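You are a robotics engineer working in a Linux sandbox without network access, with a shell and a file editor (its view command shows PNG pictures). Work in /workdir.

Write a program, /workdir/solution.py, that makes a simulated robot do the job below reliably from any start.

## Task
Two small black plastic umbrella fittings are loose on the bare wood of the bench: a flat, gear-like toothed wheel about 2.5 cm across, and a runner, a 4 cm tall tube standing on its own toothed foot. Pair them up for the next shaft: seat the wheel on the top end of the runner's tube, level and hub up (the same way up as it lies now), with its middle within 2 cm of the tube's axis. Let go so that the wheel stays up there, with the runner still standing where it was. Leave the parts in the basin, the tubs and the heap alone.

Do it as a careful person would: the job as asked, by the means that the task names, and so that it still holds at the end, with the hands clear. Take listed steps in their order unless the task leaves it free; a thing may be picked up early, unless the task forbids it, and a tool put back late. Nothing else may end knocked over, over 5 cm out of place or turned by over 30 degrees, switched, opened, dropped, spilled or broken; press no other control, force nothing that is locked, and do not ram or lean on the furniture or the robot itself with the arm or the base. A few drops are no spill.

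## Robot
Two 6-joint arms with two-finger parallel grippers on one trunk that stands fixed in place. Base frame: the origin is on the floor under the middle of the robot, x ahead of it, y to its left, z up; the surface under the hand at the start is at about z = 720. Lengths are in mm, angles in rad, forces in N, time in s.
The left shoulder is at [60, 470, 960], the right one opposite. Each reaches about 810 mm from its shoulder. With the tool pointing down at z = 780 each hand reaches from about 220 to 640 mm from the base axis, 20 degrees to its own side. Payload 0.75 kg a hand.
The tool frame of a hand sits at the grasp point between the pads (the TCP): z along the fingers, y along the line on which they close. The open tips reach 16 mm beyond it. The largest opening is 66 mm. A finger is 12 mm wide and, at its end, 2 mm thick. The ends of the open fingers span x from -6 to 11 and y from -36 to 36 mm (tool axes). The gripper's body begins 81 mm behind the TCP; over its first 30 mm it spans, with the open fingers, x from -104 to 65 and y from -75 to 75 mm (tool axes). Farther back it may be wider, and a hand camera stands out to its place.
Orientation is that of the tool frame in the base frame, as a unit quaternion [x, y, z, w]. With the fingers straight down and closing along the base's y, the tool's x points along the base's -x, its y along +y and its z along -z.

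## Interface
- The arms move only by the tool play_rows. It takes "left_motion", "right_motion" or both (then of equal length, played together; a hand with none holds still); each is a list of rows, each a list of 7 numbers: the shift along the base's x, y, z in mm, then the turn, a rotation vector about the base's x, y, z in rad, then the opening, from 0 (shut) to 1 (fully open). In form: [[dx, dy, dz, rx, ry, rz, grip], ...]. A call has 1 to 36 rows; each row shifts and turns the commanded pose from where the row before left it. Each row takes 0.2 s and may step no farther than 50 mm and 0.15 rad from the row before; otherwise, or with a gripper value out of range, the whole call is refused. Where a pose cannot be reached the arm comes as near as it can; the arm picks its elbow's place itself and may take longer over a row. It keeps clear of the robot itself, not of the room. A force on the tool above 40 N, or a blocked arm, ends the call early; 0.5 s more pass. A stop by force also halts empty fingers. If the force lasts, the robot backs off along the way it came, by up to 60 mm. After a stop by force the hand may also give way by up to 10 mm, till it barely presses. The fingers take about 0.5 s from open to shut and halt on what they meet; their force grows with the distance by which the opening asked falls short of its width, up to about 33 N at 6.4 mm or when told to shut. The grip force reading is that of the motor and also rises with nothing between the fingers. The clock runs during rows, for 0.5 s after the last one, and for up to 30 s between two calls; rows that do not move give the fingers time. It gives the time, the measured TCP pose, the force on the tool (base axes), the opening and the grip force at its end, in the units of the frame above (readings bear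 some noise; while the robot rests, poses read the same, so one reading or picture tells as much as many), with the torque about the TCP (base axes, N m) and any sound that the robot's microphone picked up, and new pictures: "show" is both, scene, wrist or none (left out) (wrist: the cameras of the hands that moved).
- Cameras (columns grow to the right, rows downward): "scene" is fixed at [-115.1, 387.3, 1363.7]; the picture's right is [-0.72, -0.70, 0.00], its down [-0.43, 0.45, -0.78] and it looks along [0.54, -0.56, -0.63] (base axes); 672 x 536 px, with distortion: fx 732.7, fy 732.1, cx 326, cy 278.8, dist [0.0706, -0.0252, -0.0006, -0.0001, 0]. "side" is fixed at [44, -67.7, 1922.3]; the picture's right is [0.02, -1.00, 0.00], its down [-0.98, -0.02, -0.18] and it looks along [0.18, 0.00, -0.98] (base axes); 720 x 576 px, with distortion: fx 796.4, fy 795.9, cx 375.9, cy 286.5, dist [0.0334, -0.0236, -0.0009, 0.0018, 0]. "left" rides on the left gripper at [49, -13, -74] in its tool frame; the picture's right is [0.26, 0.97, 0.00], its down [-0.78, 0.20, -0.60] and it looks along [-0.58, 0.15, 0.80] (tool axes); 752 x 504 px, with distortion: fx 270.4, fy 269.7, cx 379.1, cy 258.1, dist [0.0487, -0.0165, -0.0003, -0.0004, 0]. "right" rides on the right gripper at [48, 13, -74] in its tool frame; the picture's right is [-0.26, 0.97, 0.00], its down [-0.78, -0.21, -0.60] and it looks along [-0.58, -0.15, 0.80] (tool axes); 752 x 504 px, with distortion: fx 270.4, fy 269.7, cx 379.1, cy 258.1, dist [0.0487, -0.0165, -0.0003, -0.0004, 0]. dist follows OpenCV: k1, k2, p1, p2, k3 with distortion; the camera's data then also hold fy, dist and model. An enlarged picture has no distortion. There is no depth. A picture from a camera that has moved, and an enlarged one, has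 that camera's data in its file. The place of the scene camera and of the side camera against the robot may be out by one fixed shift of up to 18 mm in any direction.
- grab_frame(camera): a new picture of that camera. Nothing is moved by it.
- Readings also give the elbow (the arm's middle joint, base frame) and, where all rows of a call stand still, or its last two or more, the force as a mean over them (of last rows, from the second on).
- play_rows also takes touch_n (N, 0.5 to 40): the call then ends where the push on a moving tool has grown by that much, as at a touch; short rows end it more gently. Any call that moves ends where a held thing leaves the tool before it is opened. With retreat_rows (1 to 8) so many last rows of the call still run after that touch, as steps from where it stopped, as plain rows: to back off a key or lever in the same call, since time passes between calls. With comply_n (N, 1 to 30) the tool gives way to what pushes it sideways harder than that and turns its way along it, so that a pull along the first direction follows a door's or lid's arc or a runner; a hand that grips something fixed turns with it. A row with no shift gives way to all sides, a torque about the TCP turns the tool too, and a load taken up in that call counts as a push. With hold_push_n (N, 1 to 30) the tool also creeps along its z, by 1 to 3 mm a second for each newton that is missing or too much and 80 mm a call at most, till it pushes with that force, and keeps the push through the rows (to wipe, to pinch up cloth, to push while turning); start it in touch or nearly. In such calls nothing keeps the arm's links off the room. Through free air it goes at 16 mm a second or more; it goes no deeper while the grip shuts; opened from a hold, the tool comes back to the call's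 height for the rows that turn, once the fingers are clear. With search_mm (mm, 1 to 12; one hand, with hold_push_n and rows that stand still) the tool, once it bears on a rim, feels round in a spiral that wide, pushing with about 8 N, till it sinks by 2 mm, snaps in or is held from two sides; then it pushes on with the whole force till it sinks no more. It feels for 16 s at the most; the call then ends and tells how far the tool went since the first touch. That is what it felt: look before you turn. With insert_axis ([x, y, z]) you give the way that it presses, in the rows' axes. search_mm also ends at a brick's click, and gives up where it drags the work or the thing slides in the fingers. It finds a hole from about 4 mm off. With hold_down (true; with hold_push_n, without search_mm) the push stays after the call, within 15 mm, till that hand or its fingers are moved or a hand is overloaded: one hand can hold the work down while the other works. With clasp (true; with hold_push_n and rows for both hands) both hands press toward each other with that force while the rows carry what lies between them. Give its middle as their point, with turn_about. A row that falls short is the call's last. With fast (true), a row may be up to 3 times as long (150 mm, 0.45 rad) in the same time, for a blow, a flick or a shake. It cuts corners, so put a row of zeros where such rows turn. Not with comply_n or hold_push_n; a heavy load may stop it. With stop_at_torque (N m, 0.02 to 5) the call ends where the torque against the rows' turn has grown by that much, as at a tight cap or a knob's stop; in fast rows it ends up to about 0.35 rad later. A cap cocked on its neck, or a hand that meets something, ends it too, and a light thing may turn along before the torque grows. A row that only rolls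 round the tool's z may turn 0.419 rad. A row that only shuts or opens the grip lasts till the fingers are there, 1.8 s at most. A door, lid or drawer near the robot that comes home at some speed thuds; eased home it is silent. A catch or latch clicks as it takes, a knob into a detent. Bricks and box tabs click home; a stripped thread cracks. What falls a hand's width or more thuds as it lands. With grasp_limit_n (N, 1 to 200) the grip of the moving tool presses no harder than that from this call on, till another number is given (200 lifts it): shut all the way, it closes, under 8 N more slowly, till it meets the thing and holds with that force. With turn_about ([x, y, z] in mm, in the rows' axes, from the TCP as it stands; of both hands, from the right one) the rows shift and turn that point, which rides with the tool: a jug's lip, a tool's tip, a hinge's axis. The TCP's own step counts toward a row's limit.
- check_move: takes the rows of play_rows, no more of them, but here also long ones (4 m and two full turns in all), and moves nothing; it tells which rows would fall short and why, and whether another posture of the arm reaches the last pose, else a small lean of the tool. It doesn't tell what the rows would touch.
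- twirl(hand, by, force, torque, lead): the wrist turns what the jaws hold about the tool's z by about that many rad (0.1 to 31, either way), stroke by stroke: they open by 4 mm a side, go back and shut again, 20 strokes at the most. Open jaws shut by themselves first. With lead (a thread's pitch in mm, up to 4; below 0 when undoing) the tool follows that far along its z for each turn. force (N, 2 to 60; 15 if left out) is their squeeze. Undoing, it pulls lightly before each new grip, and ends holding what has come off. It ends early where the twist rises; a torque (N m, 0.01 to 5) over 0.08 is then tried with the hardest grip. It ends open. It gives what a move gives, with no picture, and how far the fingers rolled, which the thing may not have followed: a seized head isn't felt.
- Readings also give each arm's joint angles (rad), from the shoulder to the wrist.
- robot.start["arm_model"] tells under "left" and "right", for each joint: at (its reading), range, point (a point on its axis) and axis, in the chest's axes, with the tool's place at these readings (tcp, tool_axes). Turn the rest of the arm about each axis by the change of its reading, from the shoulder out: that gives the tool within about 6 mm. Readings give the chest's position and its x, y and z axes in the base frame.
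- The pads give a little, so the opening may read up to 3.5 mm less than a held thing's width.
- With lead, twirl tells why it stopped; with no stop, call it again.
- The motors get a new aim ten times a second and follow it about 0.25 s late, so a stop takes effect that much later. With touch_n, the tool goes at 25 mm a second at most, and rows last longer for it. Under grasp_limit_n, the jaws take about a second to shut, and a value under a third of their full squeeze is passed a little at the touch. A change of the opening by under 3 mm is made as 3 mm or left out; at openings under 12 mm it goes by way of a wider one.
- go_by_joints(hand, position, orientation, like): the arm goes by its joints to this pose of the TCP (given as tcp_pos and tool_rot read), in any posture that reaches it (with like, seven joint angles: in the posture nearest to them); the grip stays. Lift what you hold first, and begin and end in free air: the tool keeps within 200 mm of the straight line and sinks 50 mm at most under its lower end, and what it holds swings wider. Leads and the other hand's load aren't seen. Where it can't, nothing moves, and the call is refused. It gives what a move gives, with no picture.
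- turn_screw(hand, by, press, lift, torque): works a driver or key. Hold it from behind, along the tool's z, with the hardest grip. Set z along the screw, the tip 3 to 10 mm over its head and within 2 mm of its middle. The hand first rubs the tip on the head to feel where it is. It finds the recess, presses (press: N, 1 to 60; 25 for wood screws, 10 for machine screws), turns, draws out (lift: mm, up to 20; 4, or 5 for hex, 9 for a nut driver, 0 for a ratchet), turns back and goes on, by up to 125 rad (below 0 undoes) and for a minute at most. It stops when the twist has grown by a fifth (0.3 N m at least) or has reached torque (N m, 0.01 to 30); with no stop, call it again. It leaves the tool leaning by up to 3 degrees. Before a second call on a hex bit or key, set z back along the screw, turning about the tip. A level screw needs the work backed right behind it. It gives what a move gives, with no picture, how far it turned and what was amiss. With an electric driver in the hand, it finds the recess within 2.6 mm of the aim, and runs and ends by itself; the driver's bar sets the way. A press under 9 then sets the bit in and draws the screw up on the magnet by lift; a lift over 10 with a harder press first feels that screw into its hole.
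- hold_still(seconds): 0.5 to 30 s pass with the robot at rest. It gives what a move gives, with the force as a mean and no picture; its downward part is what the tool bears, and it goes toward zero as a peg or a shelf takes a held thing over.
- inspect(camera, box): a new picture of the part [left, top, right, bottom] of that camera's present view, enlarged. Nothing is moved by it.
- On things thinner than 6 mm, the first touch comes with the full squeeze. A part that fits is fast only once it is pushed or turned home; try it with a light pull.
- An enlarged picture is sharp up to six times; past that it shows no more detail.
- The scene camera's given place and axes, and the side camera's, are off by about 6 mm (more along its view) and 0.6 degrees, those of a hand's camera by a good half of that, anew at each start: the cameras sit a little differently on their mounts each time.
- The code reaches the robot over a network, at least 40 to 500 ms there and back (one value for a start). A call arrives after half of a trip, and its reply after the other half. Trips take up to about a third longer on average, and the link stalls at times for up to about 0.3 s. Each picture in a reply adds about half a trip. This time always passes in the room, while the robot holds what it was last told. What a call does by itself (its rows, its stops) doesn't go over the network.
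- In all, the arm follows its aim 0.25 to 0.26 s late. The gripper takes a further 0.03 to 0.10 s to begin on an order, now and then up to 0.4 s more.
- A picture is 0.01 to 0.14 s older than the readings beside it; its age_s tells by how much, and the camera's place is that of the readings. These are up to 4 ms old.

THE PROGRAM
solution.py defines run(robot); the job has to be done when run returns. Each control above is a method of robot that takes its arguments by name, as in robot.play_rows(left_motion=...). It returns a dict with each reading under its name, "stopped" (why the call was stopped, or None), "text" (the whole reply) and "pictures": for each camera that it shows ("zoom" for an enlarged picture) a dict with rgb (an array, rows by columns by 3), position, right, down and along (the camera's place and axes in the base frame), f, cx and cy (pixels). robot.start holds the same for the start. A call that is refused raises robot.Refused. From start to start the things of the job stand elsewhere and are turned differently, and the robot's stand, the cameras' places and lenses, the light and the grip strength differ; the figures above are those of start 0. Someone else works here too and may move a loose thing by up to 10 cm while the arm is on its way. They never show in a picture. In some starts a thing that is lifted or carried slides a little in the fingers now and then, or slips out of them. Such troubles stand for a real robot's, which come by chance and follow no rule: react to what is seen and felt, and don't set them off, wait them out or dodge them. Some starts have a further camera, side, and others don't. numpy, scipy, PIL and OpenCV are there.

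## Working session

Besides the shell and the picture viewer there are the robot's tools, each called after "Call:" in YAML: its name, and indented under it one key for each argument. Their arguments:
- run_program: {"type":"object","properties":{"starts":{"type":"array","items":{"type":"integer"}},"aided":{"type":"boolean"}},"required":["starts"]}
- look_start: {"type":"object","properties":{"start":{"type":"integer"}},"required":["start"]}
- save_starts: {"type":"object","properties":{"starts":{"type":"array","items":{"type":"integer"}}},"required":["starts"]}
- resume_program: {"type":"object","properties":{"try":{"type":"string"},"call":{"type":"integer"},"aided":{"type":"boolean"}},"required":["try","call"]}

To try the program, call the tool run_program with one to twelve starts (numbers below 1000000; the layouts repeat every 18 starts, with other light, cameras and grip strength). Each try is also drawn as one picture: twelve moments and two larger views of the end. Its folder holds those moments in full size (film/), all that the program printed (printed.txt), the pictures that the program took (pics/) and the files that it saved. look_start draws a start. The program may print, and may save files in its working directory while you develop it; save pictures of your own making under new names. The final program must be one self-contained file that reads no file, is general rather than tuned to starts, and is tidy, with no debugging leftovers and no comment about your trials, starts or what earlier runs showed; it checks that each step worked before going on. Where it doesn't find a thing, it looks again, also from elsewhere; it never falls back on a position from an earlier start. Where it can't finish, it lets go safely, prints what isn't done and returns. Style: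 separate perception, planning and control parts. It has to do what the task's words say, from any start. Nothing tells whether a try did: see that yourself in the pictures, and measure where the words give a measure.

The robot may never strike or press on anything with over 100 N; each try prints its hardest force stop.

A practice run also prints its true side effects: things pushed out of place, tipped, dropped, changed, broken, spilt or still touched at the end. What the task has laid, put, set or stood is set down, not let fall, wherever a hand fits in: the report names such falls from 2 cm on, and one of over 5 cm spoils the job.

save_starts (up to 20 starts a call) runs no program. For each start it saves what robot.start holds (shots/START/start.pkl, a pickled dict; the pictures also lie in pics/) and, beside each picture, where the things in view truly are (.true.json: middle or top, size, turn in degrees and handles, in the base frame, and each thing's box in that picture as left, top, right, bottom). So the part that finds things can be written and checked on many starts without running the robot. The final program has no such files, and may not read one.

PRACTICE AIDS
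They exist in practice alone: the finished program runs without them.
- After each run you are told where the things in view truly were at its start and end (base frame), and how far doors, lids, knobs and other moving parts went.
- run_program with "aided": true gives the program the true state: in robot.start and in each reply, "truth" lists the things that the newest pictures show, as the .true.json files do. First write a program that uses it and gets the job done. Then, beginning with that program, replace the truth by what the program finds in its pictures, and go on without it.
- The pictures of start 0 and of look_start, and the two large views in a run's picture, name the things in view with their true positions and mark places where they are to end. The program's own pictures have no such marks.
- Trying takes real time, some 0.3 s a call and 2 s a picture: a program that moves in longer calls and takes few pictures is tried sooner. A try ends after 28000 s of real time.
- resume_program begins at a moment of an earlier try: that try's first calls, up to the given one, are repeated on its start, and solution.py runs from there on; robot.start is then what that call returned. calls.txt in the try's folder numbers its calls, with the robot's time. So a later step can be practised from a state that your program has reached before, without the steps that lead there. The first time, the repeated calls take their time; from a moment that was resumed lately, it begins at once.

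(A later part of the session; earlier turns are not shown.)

```bash
cd /workdir; for r in 5 15; do echo == $r; sed -n '/DROP/,$p' runs/022_start$r/log.txt | grep -v "^  \[\|^  grip" | sed 's/ | j .*//' | cut -c1-135 | awk '/^(plan|lay|STOPPED|DROP|Trying)/{print; next} {buf[NR]=$0} {print}' > /tmp/l$r.txt; grep -n "^plan\|^lay\|^STOP\|^DROP\|^Trying" /tmp/l$r.txt | cut -c1-150; done; grep -B22 -A3 "^STOPPED" /tmp/l5.txt;  grep -B22 -A3 "^STOPPED" /tmp/l15.txt
```

```text
== 5
1:DROP at [392.8   0.3 804.5] lean 33
6:plan left tilt 42 cost 0.4 swivel 45 [476.1 871.6 781.6] lean 0 lt 42 [ 393.8 -167.5  720. ] clutter 36
11:Trying again: the wheel isn't where it was.
12:plan right tilt 50 cost 2.2 swivel 45 [392.2  -6.7 733.1] lean 180 lt -130 [ 393.8 -167.5  720. ] clutter 0
16:Trying again: the wheel isn't where it was.
18:plan right tilt 50 cost 2.2 swivel 45 [392.2  -6.7 733.1] lean 180 lt -130 [ 393.8 -167.5  720. ] clutter 0
22:Trying again: the wheel has moved away under the hand.
25:plan left tilt 50 cost 3.9 swivel -30 [385.1 -51.8 730.9] lean 180 lt -130 [ 393.8 -167.5  720. ] clutter 0
37:lay left tilt 40 cost 29.6 swivel -60 [335.3  90.1 731.5] lean 90
54:plan left tilt 42 cost 0.6 swivel -61 [331.7  86.7 728.6] lean 90 lt -48 [ 397.1 -172.   725.4] clutter 0
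63:lay left tilt 31 cost 3.8 swivel 88 [353.6  47.1 722.9] lean 17
79:plan right tilt 18 cost 0.3 swivel 0 [351.4  43.8 716.5] lean 0 lt 18 [ 397.1 -172.   725.4] clutter 0
83:STOPPED 127 stopped in row 4 (right hand): the force on the tool passed its limit at 40 N (the readings are from after the stop); the c
84:Trying again: the right arm was stopped: stopped in row 4 (right hand): the force on the tool passed its limit at 40 N (the readings ar
86:plan right tilt 18 cost 0.4 swivel -0 [352.   44.6 714.9] lean 0 lt 18 [ 397.1 -172.   725.4] clutter 0
== 15
1:DROP at [350.7 -54.2 833.5] lean 31
6:plan left tilt 50 cost 4.3 swivel -30 [354.4 -52.2 728.5] lean 180 lt -130 [ 338.1 -153.3  717.9] clutter 0
17:lay left tilt 40 cost 30.4 swivel -44 [296.8 111.6 731.5] lean 90
34:plan left tilt 42 cost 0.4 swivel -46 [296.8 114.7 727.5] lean 90 lt -48 [ 346.8 -154.7  724.4] clutter 0
44:lay left tilt 31 cost 3.1 swivel 73 [311.9  68.5 723. ] lean 17
58:STOPPED 106 stopped in row 1 (left hand): the force on the tool passed its limit at 40 N (the readings are from after the stop); the co
61:Trying again: the left arm was stopped: stopped in row 1 (left hand): the force on the tool passed its limit at 40 N (the readings are 
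63:plan right tilt 18 cost 0.5 swivel 15 [306.8  67.9 716.5] lean 0 lt 18 [ 346.8 -154.7  724.4] clutter 0
 grip call 107 t 153.4 [(23.3, 19.7), (36.0, 0.0)]
   TRUTH fallen notch ([336.0, 97.0, 732.0], 90)
lay left tilt 31 cost 3.8 swivel 88 [353.6  47.1 722.9] lean 17
   TRUTH fallen notch ([341.0, 94.0, 800.0], 90)
 move [ 0.   0.  62.3] [ 0. -0.  0.] -> miss [ 5.3 -3.   5.7] [-0.1 -0.8  0.2]
   TRUTH fallen notch ([365.0, 61.0, 813.0], 17)
 sweep left to [377.5  63.9 804.6] n 31 miss [-5.7  0.7 13.7] [ 1.2  0.9 -0.4]
   TRUTH fallen notch ([350.0, 52.0, 753.0], 17)
 move [-11.1 -12.7 -53.7] [-1.2 -0.9  0.4] -> miss [-3.6  3.1 -6.4] [0.9 0.6 0. ]
   TRUTH fallen notch ([352.0, 48.0, 741.0], 17)
 move [  1.5  -4.5 -11.6] [-0.9 -0.6 -0. ] -> miss [-0.1  0.4 -0.6] [ 0.3 -0.3  0. ]
   TRUTH fallen notch ([351.0, 47.0, 737.0], 17)
   TRUTH fallen notch ([351.0, 47.0, 733.0], 17)
   TRUTH fallen notch ([351.0, 47.0, 731.0], 17)
   TRUTH fallen notch ([351.0, 46.0, 731.0], 17)
 grip call 119 t 173.3 [(36.2, 0.1), (36.0, 0.0)]
   TRUTH fallen notch ([350.0, 45.0, 726.0], 0)
 move [ 0.   0.  65.9] [0. 0. 0.] -> miss [ 1.8 -1.7  0.8] [-0.  -0.4 -0.1]
plan right tilt 18 cost 0.3 swivel 0 [351.4  43.8 716.5] lean 0 lt 18 [ 397.1 -172.   725.4] clutter 0
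 sweep left to [380. 420. 940.] n 18 miss [-4.8 -2.6 16.3] [0.4 1.8 0. ]
 sweep right to [344.3  31.3 804.1] n 21 miss [ -8.6  -7.  -38.2] [-0.3  1.  -0.1]
 grip call 125 t 188.1 [(36.2, 0.0), (36.0, 0.1)]
STOPPED 127 stopped in row 4 (right hand): the force on the tool passed its limit at 40 N (the readings are from after the stop); the c
Trying again: the right arm was stopped: stopped in row 4 (right hand): the force on the tool passed its limit at 40 N (the readings ar
 move [ 0.   0.  70.3] [-0. -0.  0.] -> miss [-2. -2. -7.] [-1.1  0.7  0.1]
plan right tilt 18 cost 0.4 swivel -0 [352.   44.6 714.9] lean 0 lt 18 [ 397.1 -172.   725.4] clutter 0
 grip call 81 t 127.7 [(36.1, 0.1), (35.9, 0.0)]
 move [  4.8 -11.7 -35.9] [-0.6 -0.6 -0.4] -> miss [1.6 1.8 4.2] [ 0.3 -0.3  0.4]
 move [ -6.5 -19.8 -33.3] [-0.3  0.3 -0.4] -> miss [ 2.1  1.4 -0.2] [ 0.2 -0.   0.4]
 move [ -2.6  -1.2 -13.7] [ 0.2 -0.1 -0.4] -> miss [0.2 0.7 0.8] [-0.  -0.1  0.2]
 move [-0.6 -0.4 -7.6] [ 0.1  0.1 -0.2] -> miss [ 0.8 -0.6  0.1] [0.  0.  0.1]
 move [-1.   0.5 -2.9] [ 0.2 -0.1 -0.2] -> miss [-0.3  0.3 -2.2] [-0.   0.1 -0.1]
 grip call 93 t 141.1 [(23.1, 18.2), (35.9, 0.1)]
   TRUTH fallen notch ([300.0, 124.0, 732.0], 90)
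lay left tilt 31 cost 3.1 swivel 73 [311.9  68.5 723. ] lean 17
   TRUTH fallen notch ([304.0, 124.0, 801.0], 90)
 move [ 0.   0.  64.1] [ 0.  0. -0.] -> miss [ 4.  -1.5  5.4] [-0.  -0.5  0.2]
   TRUTH fallen notch ([329.0, 82.0, 820.0], 17)
 sweep left to [338.5  76.8 804.3] n 25 miss [-1.1  4.5 22.4] [ 1.   0.3 -0.4]
   TRUTH fallen notch ([304.0, 75.0, 754.0], 16)
 move [-18.6 -10.8 -62.4] [-1.  -0.3  0.4] -> miss [-6.   3.9 -4.6] [ 0.   1.3 -0.8]
   TRUTH fallen notch ([306.0, 72.0, 740.0], 17)
 move [  3.6  -4.6 -13.4] [-0.  -1.3  0.8] -> miss [-2.1  0.8  0.4] [-0.2  0.5 -0.3]
   TRUTH fallen notch ([306.0, 71.0, 737.0], 17)
   TRUTH fallen notch ([305.0, 72.0, 733.0], 17)
   TRUTH fallen notch ([305.0, 71.0, 730.0], 17)
   TRUTH fallen notch ([306.0, 71.0, 730.0], 17)
   TRUTH fallen notch ([306.0, 70.0, 730.0], 17)
STOPPED 106 stopped in row 1 (left hand): the force on the tool passed its limit at 40 N (the readings are from after the stop); the co
 grip call 106 t 163.5 [(32.1, 0.1), (35.9, 0.0)]
   TRUTH fallen notch ([305.0, 70.0, 726.0], 0)
Trying again: the left arm was stopped: stopped in row 1 (left hand): the force on the tool passed its limit at 40 N (the readings are 
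```

```bash
cd /workdir; sed -n '/DROP/,$p' runs/022_start5/log.txt | grep -v "^  grip" | sed 's/ | j .*//' | cut -c1-135 | head -64; ls runs/022_start7/pics | grep png | tail -6
```

```text
DROP at [392.8   0.3 804.5] lean 33
 grip call 28 t 35.8 [(66.0, 0.0), (40.1, 0.1)]
   TRUTH fallen notch ([389.0, -12.0, 726.0], 180)
 grip call 29 t 37.8 [(66.0, 0.1), (0.0, 14.9)]
 grip call 30 t 38.7 [(66.0, 0.0), (36.0, 0.1)]
  [21] find_ runner q 0.08 at [279.9 225.2 741. ] d [-14.6 -93.8  21. ] lean 3.1 px/mm 6.4 0.3s
  [22] find_ wheel q 0.28 at [283.8 408.9 698.5] d [-10.7  89.9 -21.5] lean 10.5 px/mm 3.7 0.2s
  [23] _ff wheel q 0.00 at [294.5 319.  720. ] d [0. 0. 0.] lean 0.0 px/mm 4.6 1.8s
  [24] fit_e wheel q 0.17 at [284.1 394.7 710.3] d [  0.  -15.9   2.9] lean 167.8 px/mm 3.9 0.1s
  [25] find_ runner q 0.20 at [298.5 104.  711. ] d [ 34.  -43.9  -9. ] lean 5.2 px/mm 5.0 0.2s
  [26] find_ wheel q 0.32 at [256.8 161.4 709.8] d [ -7.7  13.5 -10.2] lean 0.2 px/mm 4.1 0.2s
  [27] _ff wheel q 0.00 at [264.5 147.8 720. ] d [0. 0. 0.] lean 0.0 px/mm 4.4 2.0s
  [28] fit_e wheel q 0.30 at [263.8 139.5 727.6] d [  6.9 -21.9   8.7] lean 177.3 px/mm 4.6 0.0s
  [29] find_ runner q 0.22 at [423.7 748.  683.1] d [  2.6 210.5 -36.9] lean 2.9 px/mm 2.2 0.3s
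  [30] find_ wheel q 0.34 at [475.6 860.8 665.5] d [ 54.5 323.3 -54.5] lean 7.6 px/mm 1.9 0.2s
  [31] _ff wheel q 0.00 at [421.1 537.5 720. ] d [0. 0. 0.] lean 0.0 px/mm 2.9 1.1s
  [32] fit_e wheel q 0.35 at [483.4 928.8 664.4] d [  7.7  66.9 -10.1] lean 172.5 px/mm 1.7 0.1s
  [33] fit_e wheel q 0.35 at [483.4 928.8 664.4] d [  7.7  66.9 -10.1] lean 172.5 px/mm 1.7 0.1s
  [34] fit_e runner q 0.29 at [486.  946.7 652.8] d [ 10.4  86.  -12.7] lean 5.9 px/mm 1.7 0.1s
plan left tilt 42 cost 0.4 swivel 45 [476.1 871.6 781.6] lean 0 lt 42 [ 393.8 -167.5  720. ] clutter 36
 sweep right to [ 380. -420.  940.] n 21 miss [   8.   334.3 -101.1] [ 27.3 -37.4  54. ]
 sweep left to [475.5 836.4 868.7] n 20 miss [-4.3 -4.  18.8] [-0.8  0.6  0.1]
 calib True [-0.1 -1.3  3.3] [-0.1  0.1 -0.4]
 grip call 38 t 54.5 [(36.0, 0.0), (36.0, 0.1)]
  [35] fit_e wheel q 0.16 at [474.7 905.5 750. ] d [ -1.4  33.9 -31.6] lean 0.2 px/mm 7.7 0.1s
  [36] find_ wheel q 0.23 at [484.3 844.6 818.9] d [  8.2 -27.   37.3] lean 1.2 px/mm 13.0 0.2s
  [37] find_ wheel q 0.21 at [487.9 847.1 768.2] d [ 11.8 -24.4 -13.4] lean 3.2 px/mm 4.9 0.2s
Trying again: the wheel isn't where it was.
  [38] find_ runner q 0.15 at [402.9 -10.  735.8] d [11.  -3.  15.8] lean 0.1 px/mm 5.7 0.3s
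  [39] find_ wheel q 0.33 at [364.8   4.1 661.8] d [-27.2  11.1 -58.2] lean 0.2 px/mm 5.1 0.2s
  [40] _ff wheel q 0.57 at [394.1  -7.4 737.1] d [ 2.2 -0.4 17.1] lean 179.4 px/mm 5.7 2.1s
  [41] fit_e wheel q 0.45 at [391.6  -6.5 722.9] d [-2.5  1.  -5.1] lean 0.5 px/mm 5.6 0.0s
  [42] fit_e wheel q 0.45 at [391.6  -6.5 722.9] d [-2.5  1.  -5.1] lean 0.5 px/mm 5.6 0.0s
  [43] fit_e runner q 0.41 at [403.3 -11.  756.7] d [ 9.2 -3.5 19.6] lean 179.5 px/mm 5.8 0.1s
plan right tilt 50 cost 2.2 swivel 45 [392.2  -6.7 733.1] lean 180 lt -130 [ 393.8 -167.5  720. ] clutter 0
 sweep left to [380. 420. 940.] n 20 miss [-4.1  0.8 19.6] [0.2 0.8 0.5]
 sweep right to [398.9 -47.1 808.2] n 11 miss [ -2.6 211.6 -40.3] [ 29.9 -20.8  -4.3]
 grip call 46 t 66.9 [(36.0, 0.0), (36.0, 0.0)]
  [44] fit_e wheel q 0.00 at [392.2  -6.7 733.1] d [0. 0. 0.] lean 180.0 px/mm 13.8 0.0s
  [45] find_ wheel q 0.00 at [392.2  -6.7 733.1] d [0. 0. 0.] lean 180.0 px/mm 13.8 0.1s
  [46] find_ wheel q 0.00 at [392.2  -6.7 733.1] d [0. 0. 0.] lean 180.0 px/mm 13.8 0.1s
Trying again: the wheel isn't where it was.
 move [ 0.   0.  28.3] [ 0. -0. -0.] -> miss [  0.    0.2 -28.1] [ 0.  -0.1  0.1]
  [47] find_ runner q 0.00 at [865.  458.7 720. ] d [0. 0. 0.] lean 0.0 px/mm 4.5 0.1s
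  [48] find_ wheel q 0.21 at [746.3 345.1 735.4] d [-118.7 -113.6   15.4] lean 5.8 px/mm 6.3 0.2s
  [49] _ff wheel q 0.00 at [865.  458.7 720. ] d [0. 0. 0.] lean 0.0 px/mm 4.5 0.5s
  [50] fit_e wheel q 0.26 at [752.  343.5 743.1] d [ 5.6 -0.8 -1.3] lean 171.2 px/mm 6.2 0.1s
  [51] find_ runner q 0.32 at [680.1 289.7 715.1] d [ 14.9 -15.6  -4.9] lean 0.6 px/mm 5.0 0.3s
  [52] find_ wheel q 0.29 at [715.6 321.7 734.6] d [50.4 16.4 14.6] lean 8.6 px/mm 4.2 0.2s
  [53] _ff wheel q 0.00 at [665.2 305.3 720. ] d [0. 0. 0.] lean 0.0 px/mm 4.6 0.5s
  [54] fit_e wheel q 0.29 at [708.7 311.7 742.8] d [-7.2 -8.7 -0.7] lean 169.3 px/mm 4.3 0.0s
  [55] find_ runner q 0.11 at [447.1 -30.2 827.5] d [ 55.1 -23.2 107.5] lean 0.1 px/mm 6.6 0.3s
  [56] find_ wheel q 0.42 at [392.   -6.6 723.8] d [0.  0.4 3.8] lean 0.1 px/mm 5.6 0.2s
  [57] _ff wheel q 0.53 at [394.3  -7.5 737.5] d [ 2.3 -0.5 17.5] lean 179.3 px/mm 5.7 2.4s
  [58] fit_e wheel q 0.42 at [391.9  -6.6 723.6] d [-2.3  0.9 -4.8] lean 0.7 px/mm 5.6 0.1s
  [59] fit_e wheel q 0.42 at [391.9  -6.6 723.6] d [-2.3  0.9 -4.8] lean 0.7 px/mm 5.6 0.1s
  [60] fit_e runner q 0.38 at [404.1 -11.2 758.3] d [ 9.7 -3.8 20.8] lean 179.3 px/mm 5.8 0.1s
plan right tilt 50 cost 2.2 swivel 45 [392.2  -6.7 733.1] lean 180 lt -130 [ 393.8 -167.5  720. ] clutter 0
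 move [ 0.   0.  28.1] [ 0. -0.  0.] -> miss [  0.3   0.6 -27.5] [ 0.2 -0.2  0. ]
 sweep right to [398.9 -47.1 808.2] n 13 miss [-11.3  -6.6 -52.8] [-1.3  2.3  0.3]
 grip call 57 t 78.9 [(36.0, 0.1), (36.0, 0.0)]
  [61] fit_e wheel q 0.09 at [391.3   7.6 722. ] d [ -0.9  14.3 -11. ] lean 179.8 px/mm 10.4 0.1s
  [62] find_ wheel q 0.52 at [389.4 -48.  732.2] d [ -2.8 -41.3  -0.9] lean 173.0 px/mm 16.3 0.2s
  [63] fit_e wheel q 0.32 at [389.3 -45.6 722.7] d [ 0.1  1.4 -0.5] lean 6.8 px/mm 15.8 0.0s
066_zoom.png
069_zoom.png
070_scene.png
071_side.png
072_scene.png
073_side.png
```

```bash
cd /workdir; ls; ls dev src; wc -l src/*; cat dev/build.sh
```

```text
dev
pics
runs
shots
solution.py
src
start0
dev:
a.png
an2.py
an_moves.py
b.png
build.sh
cal.py
cal2.pkl
cal2.py
cal3.py
cal4.py
cal5.py
cal6.py
final.py
fing.py
h_drift.py
hooks.py
lg.sh
m_left_0.png
m_left_1.png
m_left_2.png
m_right_0.png
m_right_1.png
m_right_2.png
m_scene_0.png
m_scene_1.png
m_scene_2.png
m_side_0.png
m_side_1.png
m_side_2.png
o_down.txt
o_edge.txt
o_lean.txt
o_up.txt
o_upnear.txt
p1.py
p2.py
p3.py
p4.py
per.py
plat.py
plib.py
plibq.py
plot.py
runner.png
sc_drop.py
sc_gallery.py
sc_noside.py
show.py
src_v013
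src_v016
src_v019
t_det.py
t_edge.py
t_fall.py
t_fall2.py
t_flip.py
t_lim.py
t_pair.py
t_plan.py
t_seat.py
t_seat2.py
t_side.py
t_zoom.py
wheel.png

src:
a_head.py
b2_cameras.py
b_perception.py
c_planning.py
d_control.py
  115 src/a_head.py
  147 src/b2_cameras.py
  506 src/b_perception.py
  260 src/c_planning.py
  364 src/d_control.py
 1392 total
#!/bin/sh
# usage: build.sh [final | SCENARIO]
cd /workdir
cat src/a_head.py src/b_perception.py src/b2_cameras.py src/c_planning.py src/d_control.py > dev/final.py
if [ "$1" = final ]; then cp dev/final.py solution.py
elif [ -n "$1" ]; then cat dev/final.py dev/hooks.py dev/sc_$1.py > solution.py
else cat dev/final.py dev/hooks.py > solution.py; fi
python3 -c "import ast;ast.parse(open('solution.py').read())" && wc -l solution.py
```

```bash
cd /workdir; cat src/a_head.py src/b_perception.py
```

```text
"""Seat the toothed wheel, level and hub up, on the top end of the runner's tube.

The fixed cameras tell roughly where the two fittings are. From there on the
working hand steers by its own camera: edge models of its fingers, the wheel
and the runner are fitted to enlarged pictures, which gives their relative
places however far the arm's own readings are out.

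Lengths are in mm and angles in rad.
"""

import functools
import itertools
from dataclasses import dataclass

import cv2
import numpy as np
from scipy.spatial.transform import Rotation

BENCH_Z = 720.0
WORK_AREA = ((180.0, 720.0), (-440.0, 440.0))
SIDES = {"left": 1.0, "right": -1.0}
UP = np.array([0.0, 0.0, 1.0])


# ---------------------------------------------------------------------------
# Geometry
# ---------------------------------------------------------------------------

def unit(vectors):
    return vectors / (np.linalg.norm(vectors, axis=-1, keepdims=True) + 1e-12)


def turn(rotation_vector):
    return cv2.Rodrigues(np.asarray(rotation_vector, float))[0]


def turn_vector(rotation):
    return Rotation.from_matrix(rotation).as_rotvec()


def lean(axis):
    """The angle between an axis and straight up."""
    return float(np.arccos(np.clip(axis[2], -1.0, 1.0)))


def righting(axis):
    """The smallest rotation that turns an axis straight up."""
    return turn(unit(np.cross(axis, UP)) * lean(axis))


def wrapped(angle):
    return (angle + np.pi) % (2 * np.pi) - np.pi


def ring(radius, z, angles):
    return np.c_[radius * np.cos(angles), radius * np.sin(angles), np.full(len(angles), z)]


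def full_circle(count):
    return np.linspace(0.0, 2 * np.pi, count, endpoint=False)


def line_samples(start, end, count):
    """Evenly spread points on a line, and the line's direction at each."""
    shares = (np.arange(count) + 0.5) / count
    return start + np.outer(shares, end - start), np.tile(unit(end - start), (count, 1))


def stacked(samples):
    return tuple(np.vstack(column) for column in zip(*samples))


class Pose:
    """A rigid placement."""

    def __init__(self, position, rotation=None):
        self.position = np.array(position, float)
        self.rotation = np.eye(3) if rotation is None else np.array(rotation, float)

    def __matmul__(self, other):
        return Pose(self.apply(other.position), self.rotation @ other.rotation)

    @property
    def axis(self):
        return self.rotation[:, 2]

    def apply(self, points):
        return self.position + np.asarray(points) @ self.rotation.T

    def inverse(self):
        return Pose(-self.rotation.T @ self.position, self.rotation.T)

    def shifted(self, shift):
        return Pose(self.position + shift, self.rotation)

    def turned(self, rotation, pivot):
        """This pose, rotated about a point given in its own frame."""
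        new = rotation @ self.rotation
        return Pose(self.apply(pivot) - new @ pivot, new)

    def step_to(self, other):
        """The shift and the rotation vector that lead to another pose."""
        return np.r_[other.position - self.position, turn_vector(other.rotation @ self.rotation.T)]

    def stepped(self, step):
        return Pose(self.position + step[:3], turn(step[3:]) @ self.rotation)

    def way_to(self, other, max_shift, max_turn, least_steps=1):
        """Poses along the straight way to another one, in steps within the limits."""
        step = self.step_to(other)
        shift, swing = np.linalg.norm(step.reshape(2, 3), axis=1)
        count = int(np.ceil(max(shift / max_shift, swing / max_turn, least_steps, 1)))
        return [self.stepped(step * k / count) for k in range(1, count + 1)]


# ---------------------------------------------------------------------------
# Perception: cameras, models of the things, and fitting one to the other
# ---------------------------------------------------------------------------

FAIR_FIT, GOOD_FIT, SURE_FIT = 0.33, 0.40, 0.45
WIDE_SPREADS = (1.5, 0.8, 0.8, 0.5, 0.3, 0.2, 0.12)


class View:
    """A picture with the camera that took it."""

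    def __init__(self, rgb, pose, focal, centre, radial=(0.0, 0.0)):
        self.rgb, self.pose = rgb, pose
        self.focal, self.centre, self.radial = np.array(focal, float), np.array(centre, float), radial
        self.size = np.array(rgb.shape[1::-1])
        self.hidden = np.zeros(rgb.shape[:2], np.uint8)
        self._gradients = {}

    @classmethod
    def of(cls, picture):
        axes = np.array([picture[name] for name in ("right", "down", "along")], float).T
        pose = Pose(picture["position"], Rotation.from_matrix(axes).as_matrix())
        focal = (picture["f"], picture.get("fy", picture["f"]))
        radial = (0.0, 0.0) if picture.get("dist") is None else tuple(picture["dist"][:2])
        return cls(picture["rgb"], pose, focal, (picture["cx"], picture["cy"]), radial)

    def reduced(self, factor):
        resize = dict(dsize=None, fx=factor, fy=factor, interpolation=cv2.INTER_AREA)
        view = View(cv2.resize(self.rgb, **resize), self.pose, self.focal * factor,
                    (self.centre + 0.5) * factor - 0.5, self.radial)
        view.hidden = cv2.resize(self.hidden, **resize)
        return view

    def depth(self, points):
        return (np.asarray(points) - self.pose.position) @ self.pose.axis

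    def scale(self, point):
        """Pixels per mm at a point."""
        return self.focal[0] / max(self.depth(point), 20.0)

    def _stretch(self, xy):
        r2 = np.minimum((xy ** 2).sum(-1, keepdims=True), 3.0)
        return 1 + self.radial[0] * r2 + self.radial[1] * r2 ** 2

    def project(self, points):
        local = (np.asarray(points) - self.pose.position) @ self.pose.rotation
        xy = local[..., :2] / np.maximum(local[..., 2:], 5.0)
        return self.centre + self.focal * xy * self._stretch(xy)

    def ray(self, pixel):
        xy = seen = (np.asarray(pixel, float) - self.centre) / self.focal
        for _ in range(6):
            xy = seen / self._stretch(xy)
        return unit(self.pose.rotation @ np.append(xy, 1.0))

    def slide_to_level(self, point, z):
        """The point at height z that looks the same from here as the given one."""
        ray = point - self.pose.position
        return self.pose.position + ray * (z - self.pose.position[2]) / min(ray[2], -1.0)

    def sample(self, image, pixels):
        """An image's values at a 2-D array of pixels; zero outside it."""
        pixels = pixels.astype(np.float32)
        return cv2.remap(image, pixels[..., 0], pixels[..., 1], cv2.INTER_LINEAR)

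    def shows(self, points):
        """Which points are inside the picture and not behind something known."""
        pixels = self.project(points)
        inside = np.all((pixels > 2) & (pixels < self.size - 3), axis=-1)
        column, row = np.moveaxis(np.clip(pixels, 0, self.size - 1).astype(int), -1, 0)
        return inside & (self.hidden[row, column] == 0)

    def silhouette(self, solids):
        """How much of each pixel the convex solids (given by their corners) cover."""
        mask = np.zeros(self.rgb.shape[:2], np.uint8)
        for corners in solids:
            hull = cv2.convexHull(np.round(self.project(corners) * 16).astype(np.int32))
            cv2.fillConvexPoly(mask, hull, 255, cv2.LINE_AA, 4)
        return mask

    def hide(self, solids):
        """Mark what the solids cover, with a small margin, as not to be looked at."""
        size = 2 * int(np.ceil(0.6 * self.scale(solids[0][0]))) + 1
        self.hidden |= cv2.dilate(self.silhouette(solids), np.ones((size, size), np.uint8))

    def woodness(self):
        """High on the bright, warm wood and low on black plastic, even where that gleams."""
        red, blue = self.rgb[..., 0].astype(np.float32), self.rgb[..., 2].astype(np.float32)
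        return np.maximum(red - blue, 0.0) + 0.25 * red

    def edge_strength(self, pixels, normals, offsets, blur):
        """The contrast across each normal, at the given offsets along it."""
        if blur not in self._gradients:
            tone = np.log(cv2.GaussianBlur(self.rgb[..., ::2].astype(np.float32), (0, 0), blur) + 20.0)
            slopes = [cv2.Sobel(tone, cv2.CV_32F, 1, 0), cv2.Sobel(tone, cv2.CV_32F, 0, 1)]
            self._gradients[blur] = np.dstack(slopes) * blur / 8
        slope = self.sample(self._gradients[blur], pixels[:, None] + normals[:, None] * offsets[:, None])
        nx, ny = normals[:, None, :1], normals[:, None, 1:]
        across = np.linalg.norm(slope[..., :2] * nx + slope[..., 2:] * ny, axis=-1)
        along = np.linalg.norm(slope[..., :2] * ny - slope[..., 2:] * nx, axis=-1)
        return np.maximum(across - along - 0.005, 0.0)


class Fitting:
    """A bored body of revolution with eight grooved teeth; its origin is under its middle.

    body and tooth are profiles of (radius, height), from the bottom up.
    """

    PITCH = np.pi / 4
    SIGHT_STEPS = np.r_[0.4:6.0:0.4, 6.0:46.0:1.0]

    def __init__(self, name, bore, slot, body, tooth):
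        self.name, self.bore, self.slot = name, bore, slot
        self.body, self.tooth = np.array(body, float), np.array(tooth, float)
        self.height, self.radius = self.body[-1, 1], self.tooth[:, 0].max()
        self.middle = UP * self.height / 2
        angles = full_circle(56)
        rims = [(ring(r, z, angles), ring(1.0, 0.0, angles + np.pi / 2))
                for r, z in (*self.body, (bore, 0.0), (bore, self.height))]
        points, directions = self._tooth_edges()
        spins = [turn(UP * angle) for angle in full_circle(8)]
        self._fixed_edges = stacked(rims + [(points @ spin.T, directions @ spin.T) for spin in spins])

    def _tooth_edges(self):
        samples = []
        for r, z in self.tooth[1:]:
            flank = np.arcsin(self.slot / 2 / r)
            angles = flank + (self.PITCH - 2 * flank) * np.linspace(0.08, 0.92, 7)
            samples.append((ring(r, z, angles), ring(1.0, 0.0, angles + np.pi / 2)))
        for y in (-self.slot / 2, self.slot / 2):
            corners = np.array([(np.sqrt(r * r - y * y), y, z) for r, z in self.tooth])
            for k in range(len(corners) - 1):
                samples.append(line_samples(corners[k], corners[k + 1], 5 if k in (0, len(corners) - 2) else 2))
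        return stacked(samples)

    def _contour_edges(self, eye):
        """The lines along which the round body turns away from the eye."""
        samples = []
        for (r0, z0), (r1, z1) in zip(self.body, self.body[1:]):
            cosine = (r0 + (r1 - r0) / (z1 - z0) * (eye[2] - z0)) / (np.hypot(eye[0], eye[1]) + 1e-6)
            if abs(cosine) < 1:
                angles = np.arctan2(eye[1], eye[0]) + np.array([-1, 1]) * np.arccos(cosine)
                for start, end in zip(ring(r0, z0, angles), ring(r1, z1, angles)):
                    samples.append(line_samples(start, end, int(np.ceil(1.2 * (z1 - z0)))))
        return samples

    def _contains(self, points, margin=0.15):
        x, y, z = np.moveaxis(points, -1, 0)
        r = np.hypot(x, y)
        off_slot = r * np.abs(np.sin((np.arctan2(y, x) + self.PITCH / 2) % self.PITCH - self.PITCH / 2))
        body = np.interp(z, self.body[:, 1], self.body[:, 0])
        tooth = np.minimum(*(np.interp(z + dz, self.tooth[:, 1], self.tooth[:, 0], left=0, right=0)
                             for dz in (-margin, margin)))
        reach = np.where(off_slot > self.slot / 2 + margin, np.maximum(body, tooth), body)
        return (z > margin) & (z < self.height - margin) & (r > self.bore + margin) & (r < reach - margin)

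    def edges(self, eye):
        """Points on the edges that can be seen from the eye, and the edges' directions."""
        points, directions = stacked([self._fixed_edges] + self._contour_edges(eye))
        sight_lines = points[:, None] + unit(eye - points)[:, None] * self.SIGHT_STEPS[:, None]
        seen = ~self._contains(sight_lines).any(axis=1)
        return points[seen], directions[seen]

    def spins(self, count):
        return np.linspace(0.0, self.PITCH, count, endpoint=False)

    def solids(self, pose):
        angles = full_circle(20)
        pieces = [*zip(self.body, self.body[1:]), ((0.96 * self.radius, self.tooth[0, 1]),
                                                   (0.96 * self.radius, self.tooth[-2, 1]))]
        return [pose.apply(np.vstack([ring(*lower, angles), ring(*upper, angles)])) for lower, upper in pieces]

    def footprint(self, pose):
        """The point under its middle, as low as its lowest point."""
        return np.r_[pose.apply(self.middle)[:2], np.vstack(self.solids(pose))[:, 2].min()]

    def resting(self, rotation):
        """Its pose when it lies on the origin, so rotated."""
        return Pose(-self.footprint(Pose((0, 0, 0), rotation)), rotation)


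WHEEL = Fitting(
    "wheel", bore=4.5, slot=3.0,
    body=[(6.2, 0.0), (7.0, 0.95), (7.0, 13.05)],
    tooth=[(7.0, 0.5), (11.5, 0.85), (12.0, 3.2), (9.1, 3.35), (9.1, 5.4), (12.1, 5.5), (11.7, 8.1), (7.0, 8.55)])
RUNNER = Fitting(
    "runner", bore=4.48, slot=3.03,
    body=[(6.2, 0.0), (6.96, 0.95), (6.96, 26.95), (5.52, 30.65), (5.52, 38.75), (6.96, 41.05), (6.56, 42.85)],
    tooth=[(6.96, 0.5), (11.13, 0.85), (11.33, 3.7), (8.8, 4.1), (8.8, 6.0), (11.43, 6.1), (11.08, 8.65), (6.96, 9.2)])


class Pair:
    """The wheel seated on the runner, as far as its outline goes."""

    SEAT = Pose(UP * RUNNER.height)
    middle = UP * (RUNNER.height + WHEEL.height) / 2

    def solids(self, pose):
        return RUNNER.solids(pose) + WHEEL.solids(pose @ self.SEAT)


PAIR = Pair()


class Fingers:
    """The two wedge-shaped fingers at some opening, in the tool's frame."""

    middle = np.array([3.1, 0.0, 16.0])
    HALF_TIP = 4.8

    def __init__(self, opening):
        self.opening = opening

    def section(self, side, back):
        """A finger's corners this far behind its end: inner rear, inner front, outer front, outer rear."""
        rear = self.middle[0] - self.HALF_TIP - 0.385 * back
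        front = self.middle[0] + self.HALF_TIP + 0.194 * back
        inner = side * (self.opening / 2 + 0.111 * back)
        outer = side * (self.opening / 2 + min(1.73 + 0.463 * back, 30.0))
        z = self.middle[2] - back
        return np.array([(rear, inner, z), (front, inner, z), (front, outer, z), (rear, outer, z)])

    def edges(self, eye):
        samples = []
        for side in (-1, 1):
            end, base = self.section(side, 0.0), self.section(side, 18.0)
            samples += [line_samples(a, b, 30) for a, b in ((end[0], end[1]), (end[0], base[0]), (end[2], base[2]))]
        return stacked(samples)

    def solids(self, pose):
        return [pose.apply(np.vstack([self.section(side, 0.0), self.section(side, 55.0)])) for side in (-1, 1)]


@dataclass
class Fit:
    """A model's pose in a view, and how well its edges lie on the picture's (0 to 1)."""
    pose: Pose
    quality: float


def ranked(fits):
    return sorted(fits, key=lambda fit: -fit.quality)


def best_fit(fits):
    return ranked(fits)[0]


def spun(pose, angle):
    return pose @ Pose((0, 0, 0), turn(UP * angle))


def placed_edges(view, model, pose):
    points, directions = model.edges(pose.inverse().apply(view.pose.position))
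    shown = view.shows(pose.apply(points))
    return points[shown], directions[shown]


def match_edges(view, points, directions, spread):
    """Look for the picture's edge beside each model point, within about spread mm.

    Gives the points' pixels, the normals there, how many mm along the normal
    the edge lies, and a weight from 0 to 1.
    """
    scale = view.scale(points.mean(axis=0))
    pixels = view.project(points)
    tangents = (view.project(points + 0.2 * directions) - pixels) / (0.2 * scale)
    normals = unit(tangents[:, ::-1] * (1, -1))
    width = max(spread * scale, 1.2)
    offsets = np.linspace(-2.5, 2.5, 21) * width
    strength = view.edge_strength(pixels, normals, offsets, 1.2 if width < 5 else 2.4)
    votes = strength ** 2 * np.exp(-0.5 * (offsets / width) ** 2)
    shifts = votes @ offsets / (votes.sum(axis=1) + 1e-9)
    peak = np.sqrt(votes.max(axis=1))
    length = np.minimum(np.linalg.norm(tangents, axis=1), 1.0)
    return pixels, normals, shifts / scale, length * peak / (peak + 0.04) / (1 + (shifts / width) ** 2)


def edge_support(view, edges, pose, spread):
    points, directions = edges
    return match_edges(view, pose.apply(points), directions @ pose.rotation.T, spread)[3].mean()


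def fit_edges(view, model, guess, lean_doubt, spreads=(0.8, 0.5, 0.3, 0.2, 0.12)):
    """Move a model until its edges lie on the picture's; its axis is held to the guess within lean_doubt."""
    pose = guess
    for spread in spreads:
        points, directions = placed_edges(view, model, pose)
        if len(points) < 60:
            return Fit(guess, 0.0)
        for _ in range(5):
            placed, middle = pose.apply(points), pose.apply(model.middle)
            pixels, normals, shifts, weights = match_edges(view, placed, directions @ pose.rotation.T, spread)
            by_shift = np.stack([((view.project(placed + 0.05 * e) - pixels) * normals).sum(axis=1)
                                 for e in np.eye(3)], axis=1) / (0.05 * view.scale(middle))
            jacobian = np.c_[by_shift, np.cross(placed - middle, by_shift)]
            weighted = jacobian * weights[:, None] / (4 * spread) ** 2
            normal = weighted.T @ jacobian + np.diag([1e-3] * 3 + [1.0] * 3)
            pull = weighted.T @ shifts
            normal[3:, 3:] += (np.eye(3) - np.outer(pose.axis, pose.axis)) / lean_doubt ** 2
            pull[3:] += np.cross(pose.axis, guess.axis) / lean_doubt ** 2
            step = 1.4 * np.linalg.solve(normal, pull)
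            pose = pose.turned(turn(step[3:]), model.middle).shifted(step[:3])
    return Fit(pose, float(weights.mean()))


def best_spin(view, fitting, pose):
    """The pose, turned about its own axis so that the teeth match the picture."""
    def support(option):
        edges = placed_edges(view, fitting, option)
        return edge_support(view, edges, option, 0.4) if len(edges[0]) else 0.0

    return max((spun(pose, spin) for spin in fitting.spins(9)), key=support)


def best_shifts(view, model, pose, reach, count):
    """The few poses, shifted across the line of sight by up to reach, that edges support best."""
    edges = placed_edges(view, model, pose)
    if not len(edges[0]):
        return [pose]
    across, steps = view.pose.rotation[:, :2], np.arange(-reach, reach + 0.1, 1.5)
    options = [pose.shifted(across @ (a, b)) for a in steps for b in steps]
    return sorted(options, key=lambda option: -edge_support(view, edges, option, 0.8))[:count]


def match_outline(view, fitting, guess, reach, depth_factors):
    """Slide a fitting's dark outline over the wood around a guess; the quality is the correlation."""
    middle = guess.apply(fitting.middle)
    small = view.reduced(min(1.0, 2.0 / view.scale(middle)))
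    wood, valid = small.woodness(), (small.hidden == 0).astype(np.float32)
    best = Fit(guess, 0.0)
    for factor in depth_factors:
        centre = small.pose.position + (middle - small.pose.position) * factor
        pixel, scale = small.project(centre), small.scale(centre)
        side = 2 * int(45 * scale)
        stencil = View(np.zeros((side, side, 3), np.uint8), small.pose, small.focal,
                       small.centre + side // 2 - pixel, small.radial)
        outline = stencil.silhouette(fitting.solids(guess.shifted(centre - middle)))
        size = 2 * int(np.ceil(4 * scale)) + 1
        window = cv2.dilate(outline, cv2.getStructuringElement(cv2.MORPH_ELLIPSE, (size, size))) > 0
        window, bright = window.astype(np.float32), 1 - outline.astype(np.float32) / 255
        span = int(reach * scale)
        grid = np.arange(side + 2 * span) - span - side // 2
        patch = pixel + np.stack(np.meshgrid(grid, grid), axis=-1)
        tone, seen = small.sample(wood, patch), small.sample(valid, patch)

        def mean(image, template):
            return cv2.matchTemplate(image * seen, template * window, cv2.TM_CCORR) / area

        area = cv2.matchTemplate(seen, window, cv2.TM_CCORR) + 1e-3
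        m_tone, m_bright = mean(tone, 1.0), mean(1.0, bright)
        variance = (mean(tone ** 2, 1.0) - m_tone ** 2 + 25.0) * (mean(1.0, bright ** 2) - m_bright ** 2 + 0.005)
        score = (mean(tone, bright) - m_tone * m_bright) / np.sqrt(np.maximum(variance, 1e-3))
        score *= np.minimum(area / (0.6 * window.sum()), 1.0)
        _, quality, _, corner = cv2.minMaxLoc(score)
        if quality > best.quality:
            ray = small.ray(pixel + np.array(corner) - span)
            found = small.pose.position + ray * small.depth(centre) / (ray @ small.pose.axis)
            best = Fit(guess.shifted(found - middle), quality)
    return best


def find_outline(view, model, guess, reach):
    """The rough pose of a dark thing on the wood within reach of a guess, or None."""
    rough = match_outline(view, model, guess, reach, (0.8, 0.87, 0.93, 1.0, 1.07, 1.15, 1.25))
    if rough.quality < 0.4:
        return None
    return match_outline(view, model, rough.pose, 4.0, (0.95, 0.975, 1.0, 1.025, 1.05)).pose


def find_fitting(view, fitting, guess, reach, lean_doubt):
    """Fit a fitting that lies on the wood within reach of a guess, at any spin."""
    rough = find_outline(view, fitting, guess, reach)
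    if rough is None:
        return Fit(guess, 0.0)
    return fit_edges(view, fitting, best_spin(view, fitting, rough), lean_doubt)


def right_way_up(view, fit, lean_doubt):
    """The wheel's fit, or the one with the hub on the other side of the teeth if that is clearly better."""
    flip = Pose(UP * WHEEL.tooth[[0, -1], 1].sum(), turn((np.pi, 0.0, 0.0)))
    flipped = fit_edges(view, WHEEL, fit.pose @ flip, lean_doubt)
    return flipped if flipped.quality > fit.quality + 0.03 else fit


def confirmed(view, fitting, fit, lean_doubt):
    """The fit, or None if it is poor, the wrong way up, or the other fitting fits the same place better."""
    if fit.quality < FAIR_FIT or (fitting is WHEEL and right_way_up(view, fit, lean_doubt) is not fit):
        return None
    rival = fit_edges(view, RUNNER if fitting is WHEEL else WHEEL, fit.pose, lean_doubt, WIDE_SPREADS)
    return fit if fit.quality > rival.quality else None


def identify(view, fitting, guess, reach, lean_doubt):
    return confirmed(view, fitting, find_fitting(view, fitting, guess, reach, lean_doubt), lean_doubt)


def track_fitting(view, fitting, guess):
    """Fit a fitting that may have slid or tipped a little from a guess, on any background."""
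    fit = fit_edges(view, fitting, guess, 0.1)
    if fit.quality < SURE_FIT:
        starts = [best_spin(view, fitting, pose) for pose in best_shifts(view, fitting, guess, 9.0, 6)]
        fit = best_fit([fit] + [fit_edges(view, fitting, start, 0.3, WIDE_SPREADS) for start in starts])
    return fit


def find_fallen_wheel(view, place, reach):
    """Fit a wheel that lies within reach of a place, whichever way up; edges and outline must both match."""
    rotations = [np.eye(3), turn((np.pi, 0.0, 0.0))]
    for tip, count in ((0.5, 7), (np.pi / 2, 20), (np.pi - 0.6, 8)):
        rotations += [turn(axis) for axis in ring(tip, 0.0, full_circle(count))]
    outlines = [match_outline(view, WHEEL, WHEEL.resting(rotation).shifted(place), reach, (1.0,))
                for rotation in rotations]
    fits = [fit_edges(view, WHEEL, spun(rough.pose, spin), 0.15, (0.8, 0.5, 0.3))
            for rough in ranked(outlines)[:16] if rough.quality > 0.55 for spin in WHEEL.spins(3)]
    for fit in ranked(fit_edges(view, WHEEL, fit.pose, 0.5) for fit in ranked(fits)[:6]):
        if fit.quality * match_outline(view, WHEEL, fit.pose, 1.0, (1.0,)).quality > 0.295:
            return fit
    return Fit(Pose(place), 0.0)


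def settling(axis):
    """The small rotation that makes a thing lie flat or stand on edge, unless it clearly leans."""
    excess = (lean(axis) + np.pi / 4) % (np.pi / 2) - np.pi / 4
    return turn(unit(np.cross(axis, UP)) * excess) if abs(excess) < 0.17 else np.eye(3)


def is_seated(view, guess, reach, lean_doubt):
    """Whether the wheel rests level and hub up on the runner, which stands within reach of a guess."""
    rough = find_outline(view, PAIR, guess, reach)
    if rough is None:
        return False
    wheel = right_way_up(view, track_fitting(view, WHEEL, best_spin(view, WHEEL, rough @ PAIR.SEAT)), 0.1)
    view.hide(WHEEL.solids(wheel.pose))
    runner = fit_edges(view, RUNNER, best_spin(view, RUNNER, rough), lean_doubt, WIDE_SPREADS)
    seat = runner.pose @ PAIR.SEAT
    offset = seat.inverse() @ wheel.pose
    aside = np.linalg.norm(np.cross(offset.position, unit(seat.inverse().apply(view.pose.position))))
    return (min(wheel.quality, runner.quality) > FAIR_FIT and lean(offset.axis) < 0.12
            and aside < 6.0 and np.linalg.norm(offset.position) < 35.0)


class BenchMap:
    """A view of the bench, laid flat: 1 on bare wood, less on anything else."""

    CELL = 2.0

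    def __init__(self, view, z):
        xs, ys = (np.arange(low - 40, high + 40, self.CELL) for low, high in WORK_AREA)
        self.points = np.stack(np.meshgrid(xs, ys, [z], indexing="ij"), axis=-1)[:, :, 0]
        self.seen = view.shows(self.points)
        wood = view.sample(view.woodness(), view.project(self.points))
        self.wood = wood / (np.percentile(wood[self.seen], 80) + 1.0) if self.seen.any() else wood

    def _mean(self, image, inner, outer):
        grid = np.arange(-np.ceil(outer / self.CELL), np.ceil(outer / self.CELL) + 1) * self.CELL
        radius = np.hypot(*np.meshgrid(grid, grid))
        kernel = ((radius >= inner) & (radius <= outer)).astype(np.float32)
        return cv2.filter2D(image.astype(np.float32), -1, kernel / kernel.sum(), borderType=cv2.BORDER_CONSTANT)

    def dark_spots(self, count):
        """Places where something black of the fittings' size lies with bare wood around it."""
        around = self._mean(self.wood * self.seen, 16, 28) / np.maximum(self._mean(self.seen, 16, 28), 0.5)
        contrast = np.where(self.seen, np.minimum(around, 1.0) - self._mean(self.wood, 0, 9), 0.0).astype(np.float32)
        peaks = (contrast == cv2.dilate(contrast, np.ones((11, 11), np.uint8))) & (contrast > 0.2) & (around > 0.4)
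        return self.points[peaks][np.argsort(-contrast[peaks])[:count]]

    def bare_places(self, radius):
        """Places with nothing but wood within the radius."""
        return self.points[self._mean((self.wood > 0.5) & self.seen, 0, radius) > 0.998]


def likely_places(view, fitting, depth_factors):
    """Places on the bench where the view seems to show this fitting, the likeliest first."""
    fits = []
    for spot in BenchMap(view, BENCH_Z + 5).dark_spots(14):
        fit = match_outline(view, fitting, Pose((spot[0], spot[1], BENCH_Z)), 12.0, depth_factors)
        if fit.quality > 0.55:
            fits.append(fit)
    places = []
    for fit in ranked(fits):
        place = view.slide_to_level(fit.pose.position, BENCH_Z)
        if all(np.linalg.norm(place - other) > 10 for other in places):
            places.append(place)
    return places


def clutter_around(view, fitting, pose):
    """Offsets from a fitting's footprint to the spots of the bench close by that aren't bare wood."""
    offsets = np.vstack([ring(radius, 0.0, full_circle(72)) for radius in np.arange(15.0, 31.0, 1.5)])
    spots = fitting.footprint(pose) + offsets
    pixels = view.project(spots)[None]
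    wood = view.sample(cv2.blur(view.woodness(), (3, 3)), pixels)[0]
    own = view.sample(cv2.dilate(view.silhouette(fitting.solids(pose)), np.ones((9, 9), np.uint8)), pixels)[0]
    return offsets[view.shows(spots) & (own == 0) & (wood < 0.45 * np.percentile(wood, 70))] + UP * 2.0


@dataclass
class Bench:
    """What was last seen: the wheel's pose, the runner's place, and spots near the wheel that aren't bare."""
    wheel: Pose = None
    runner: np.ndarray = None
    clutter: np.ndarray = None
```

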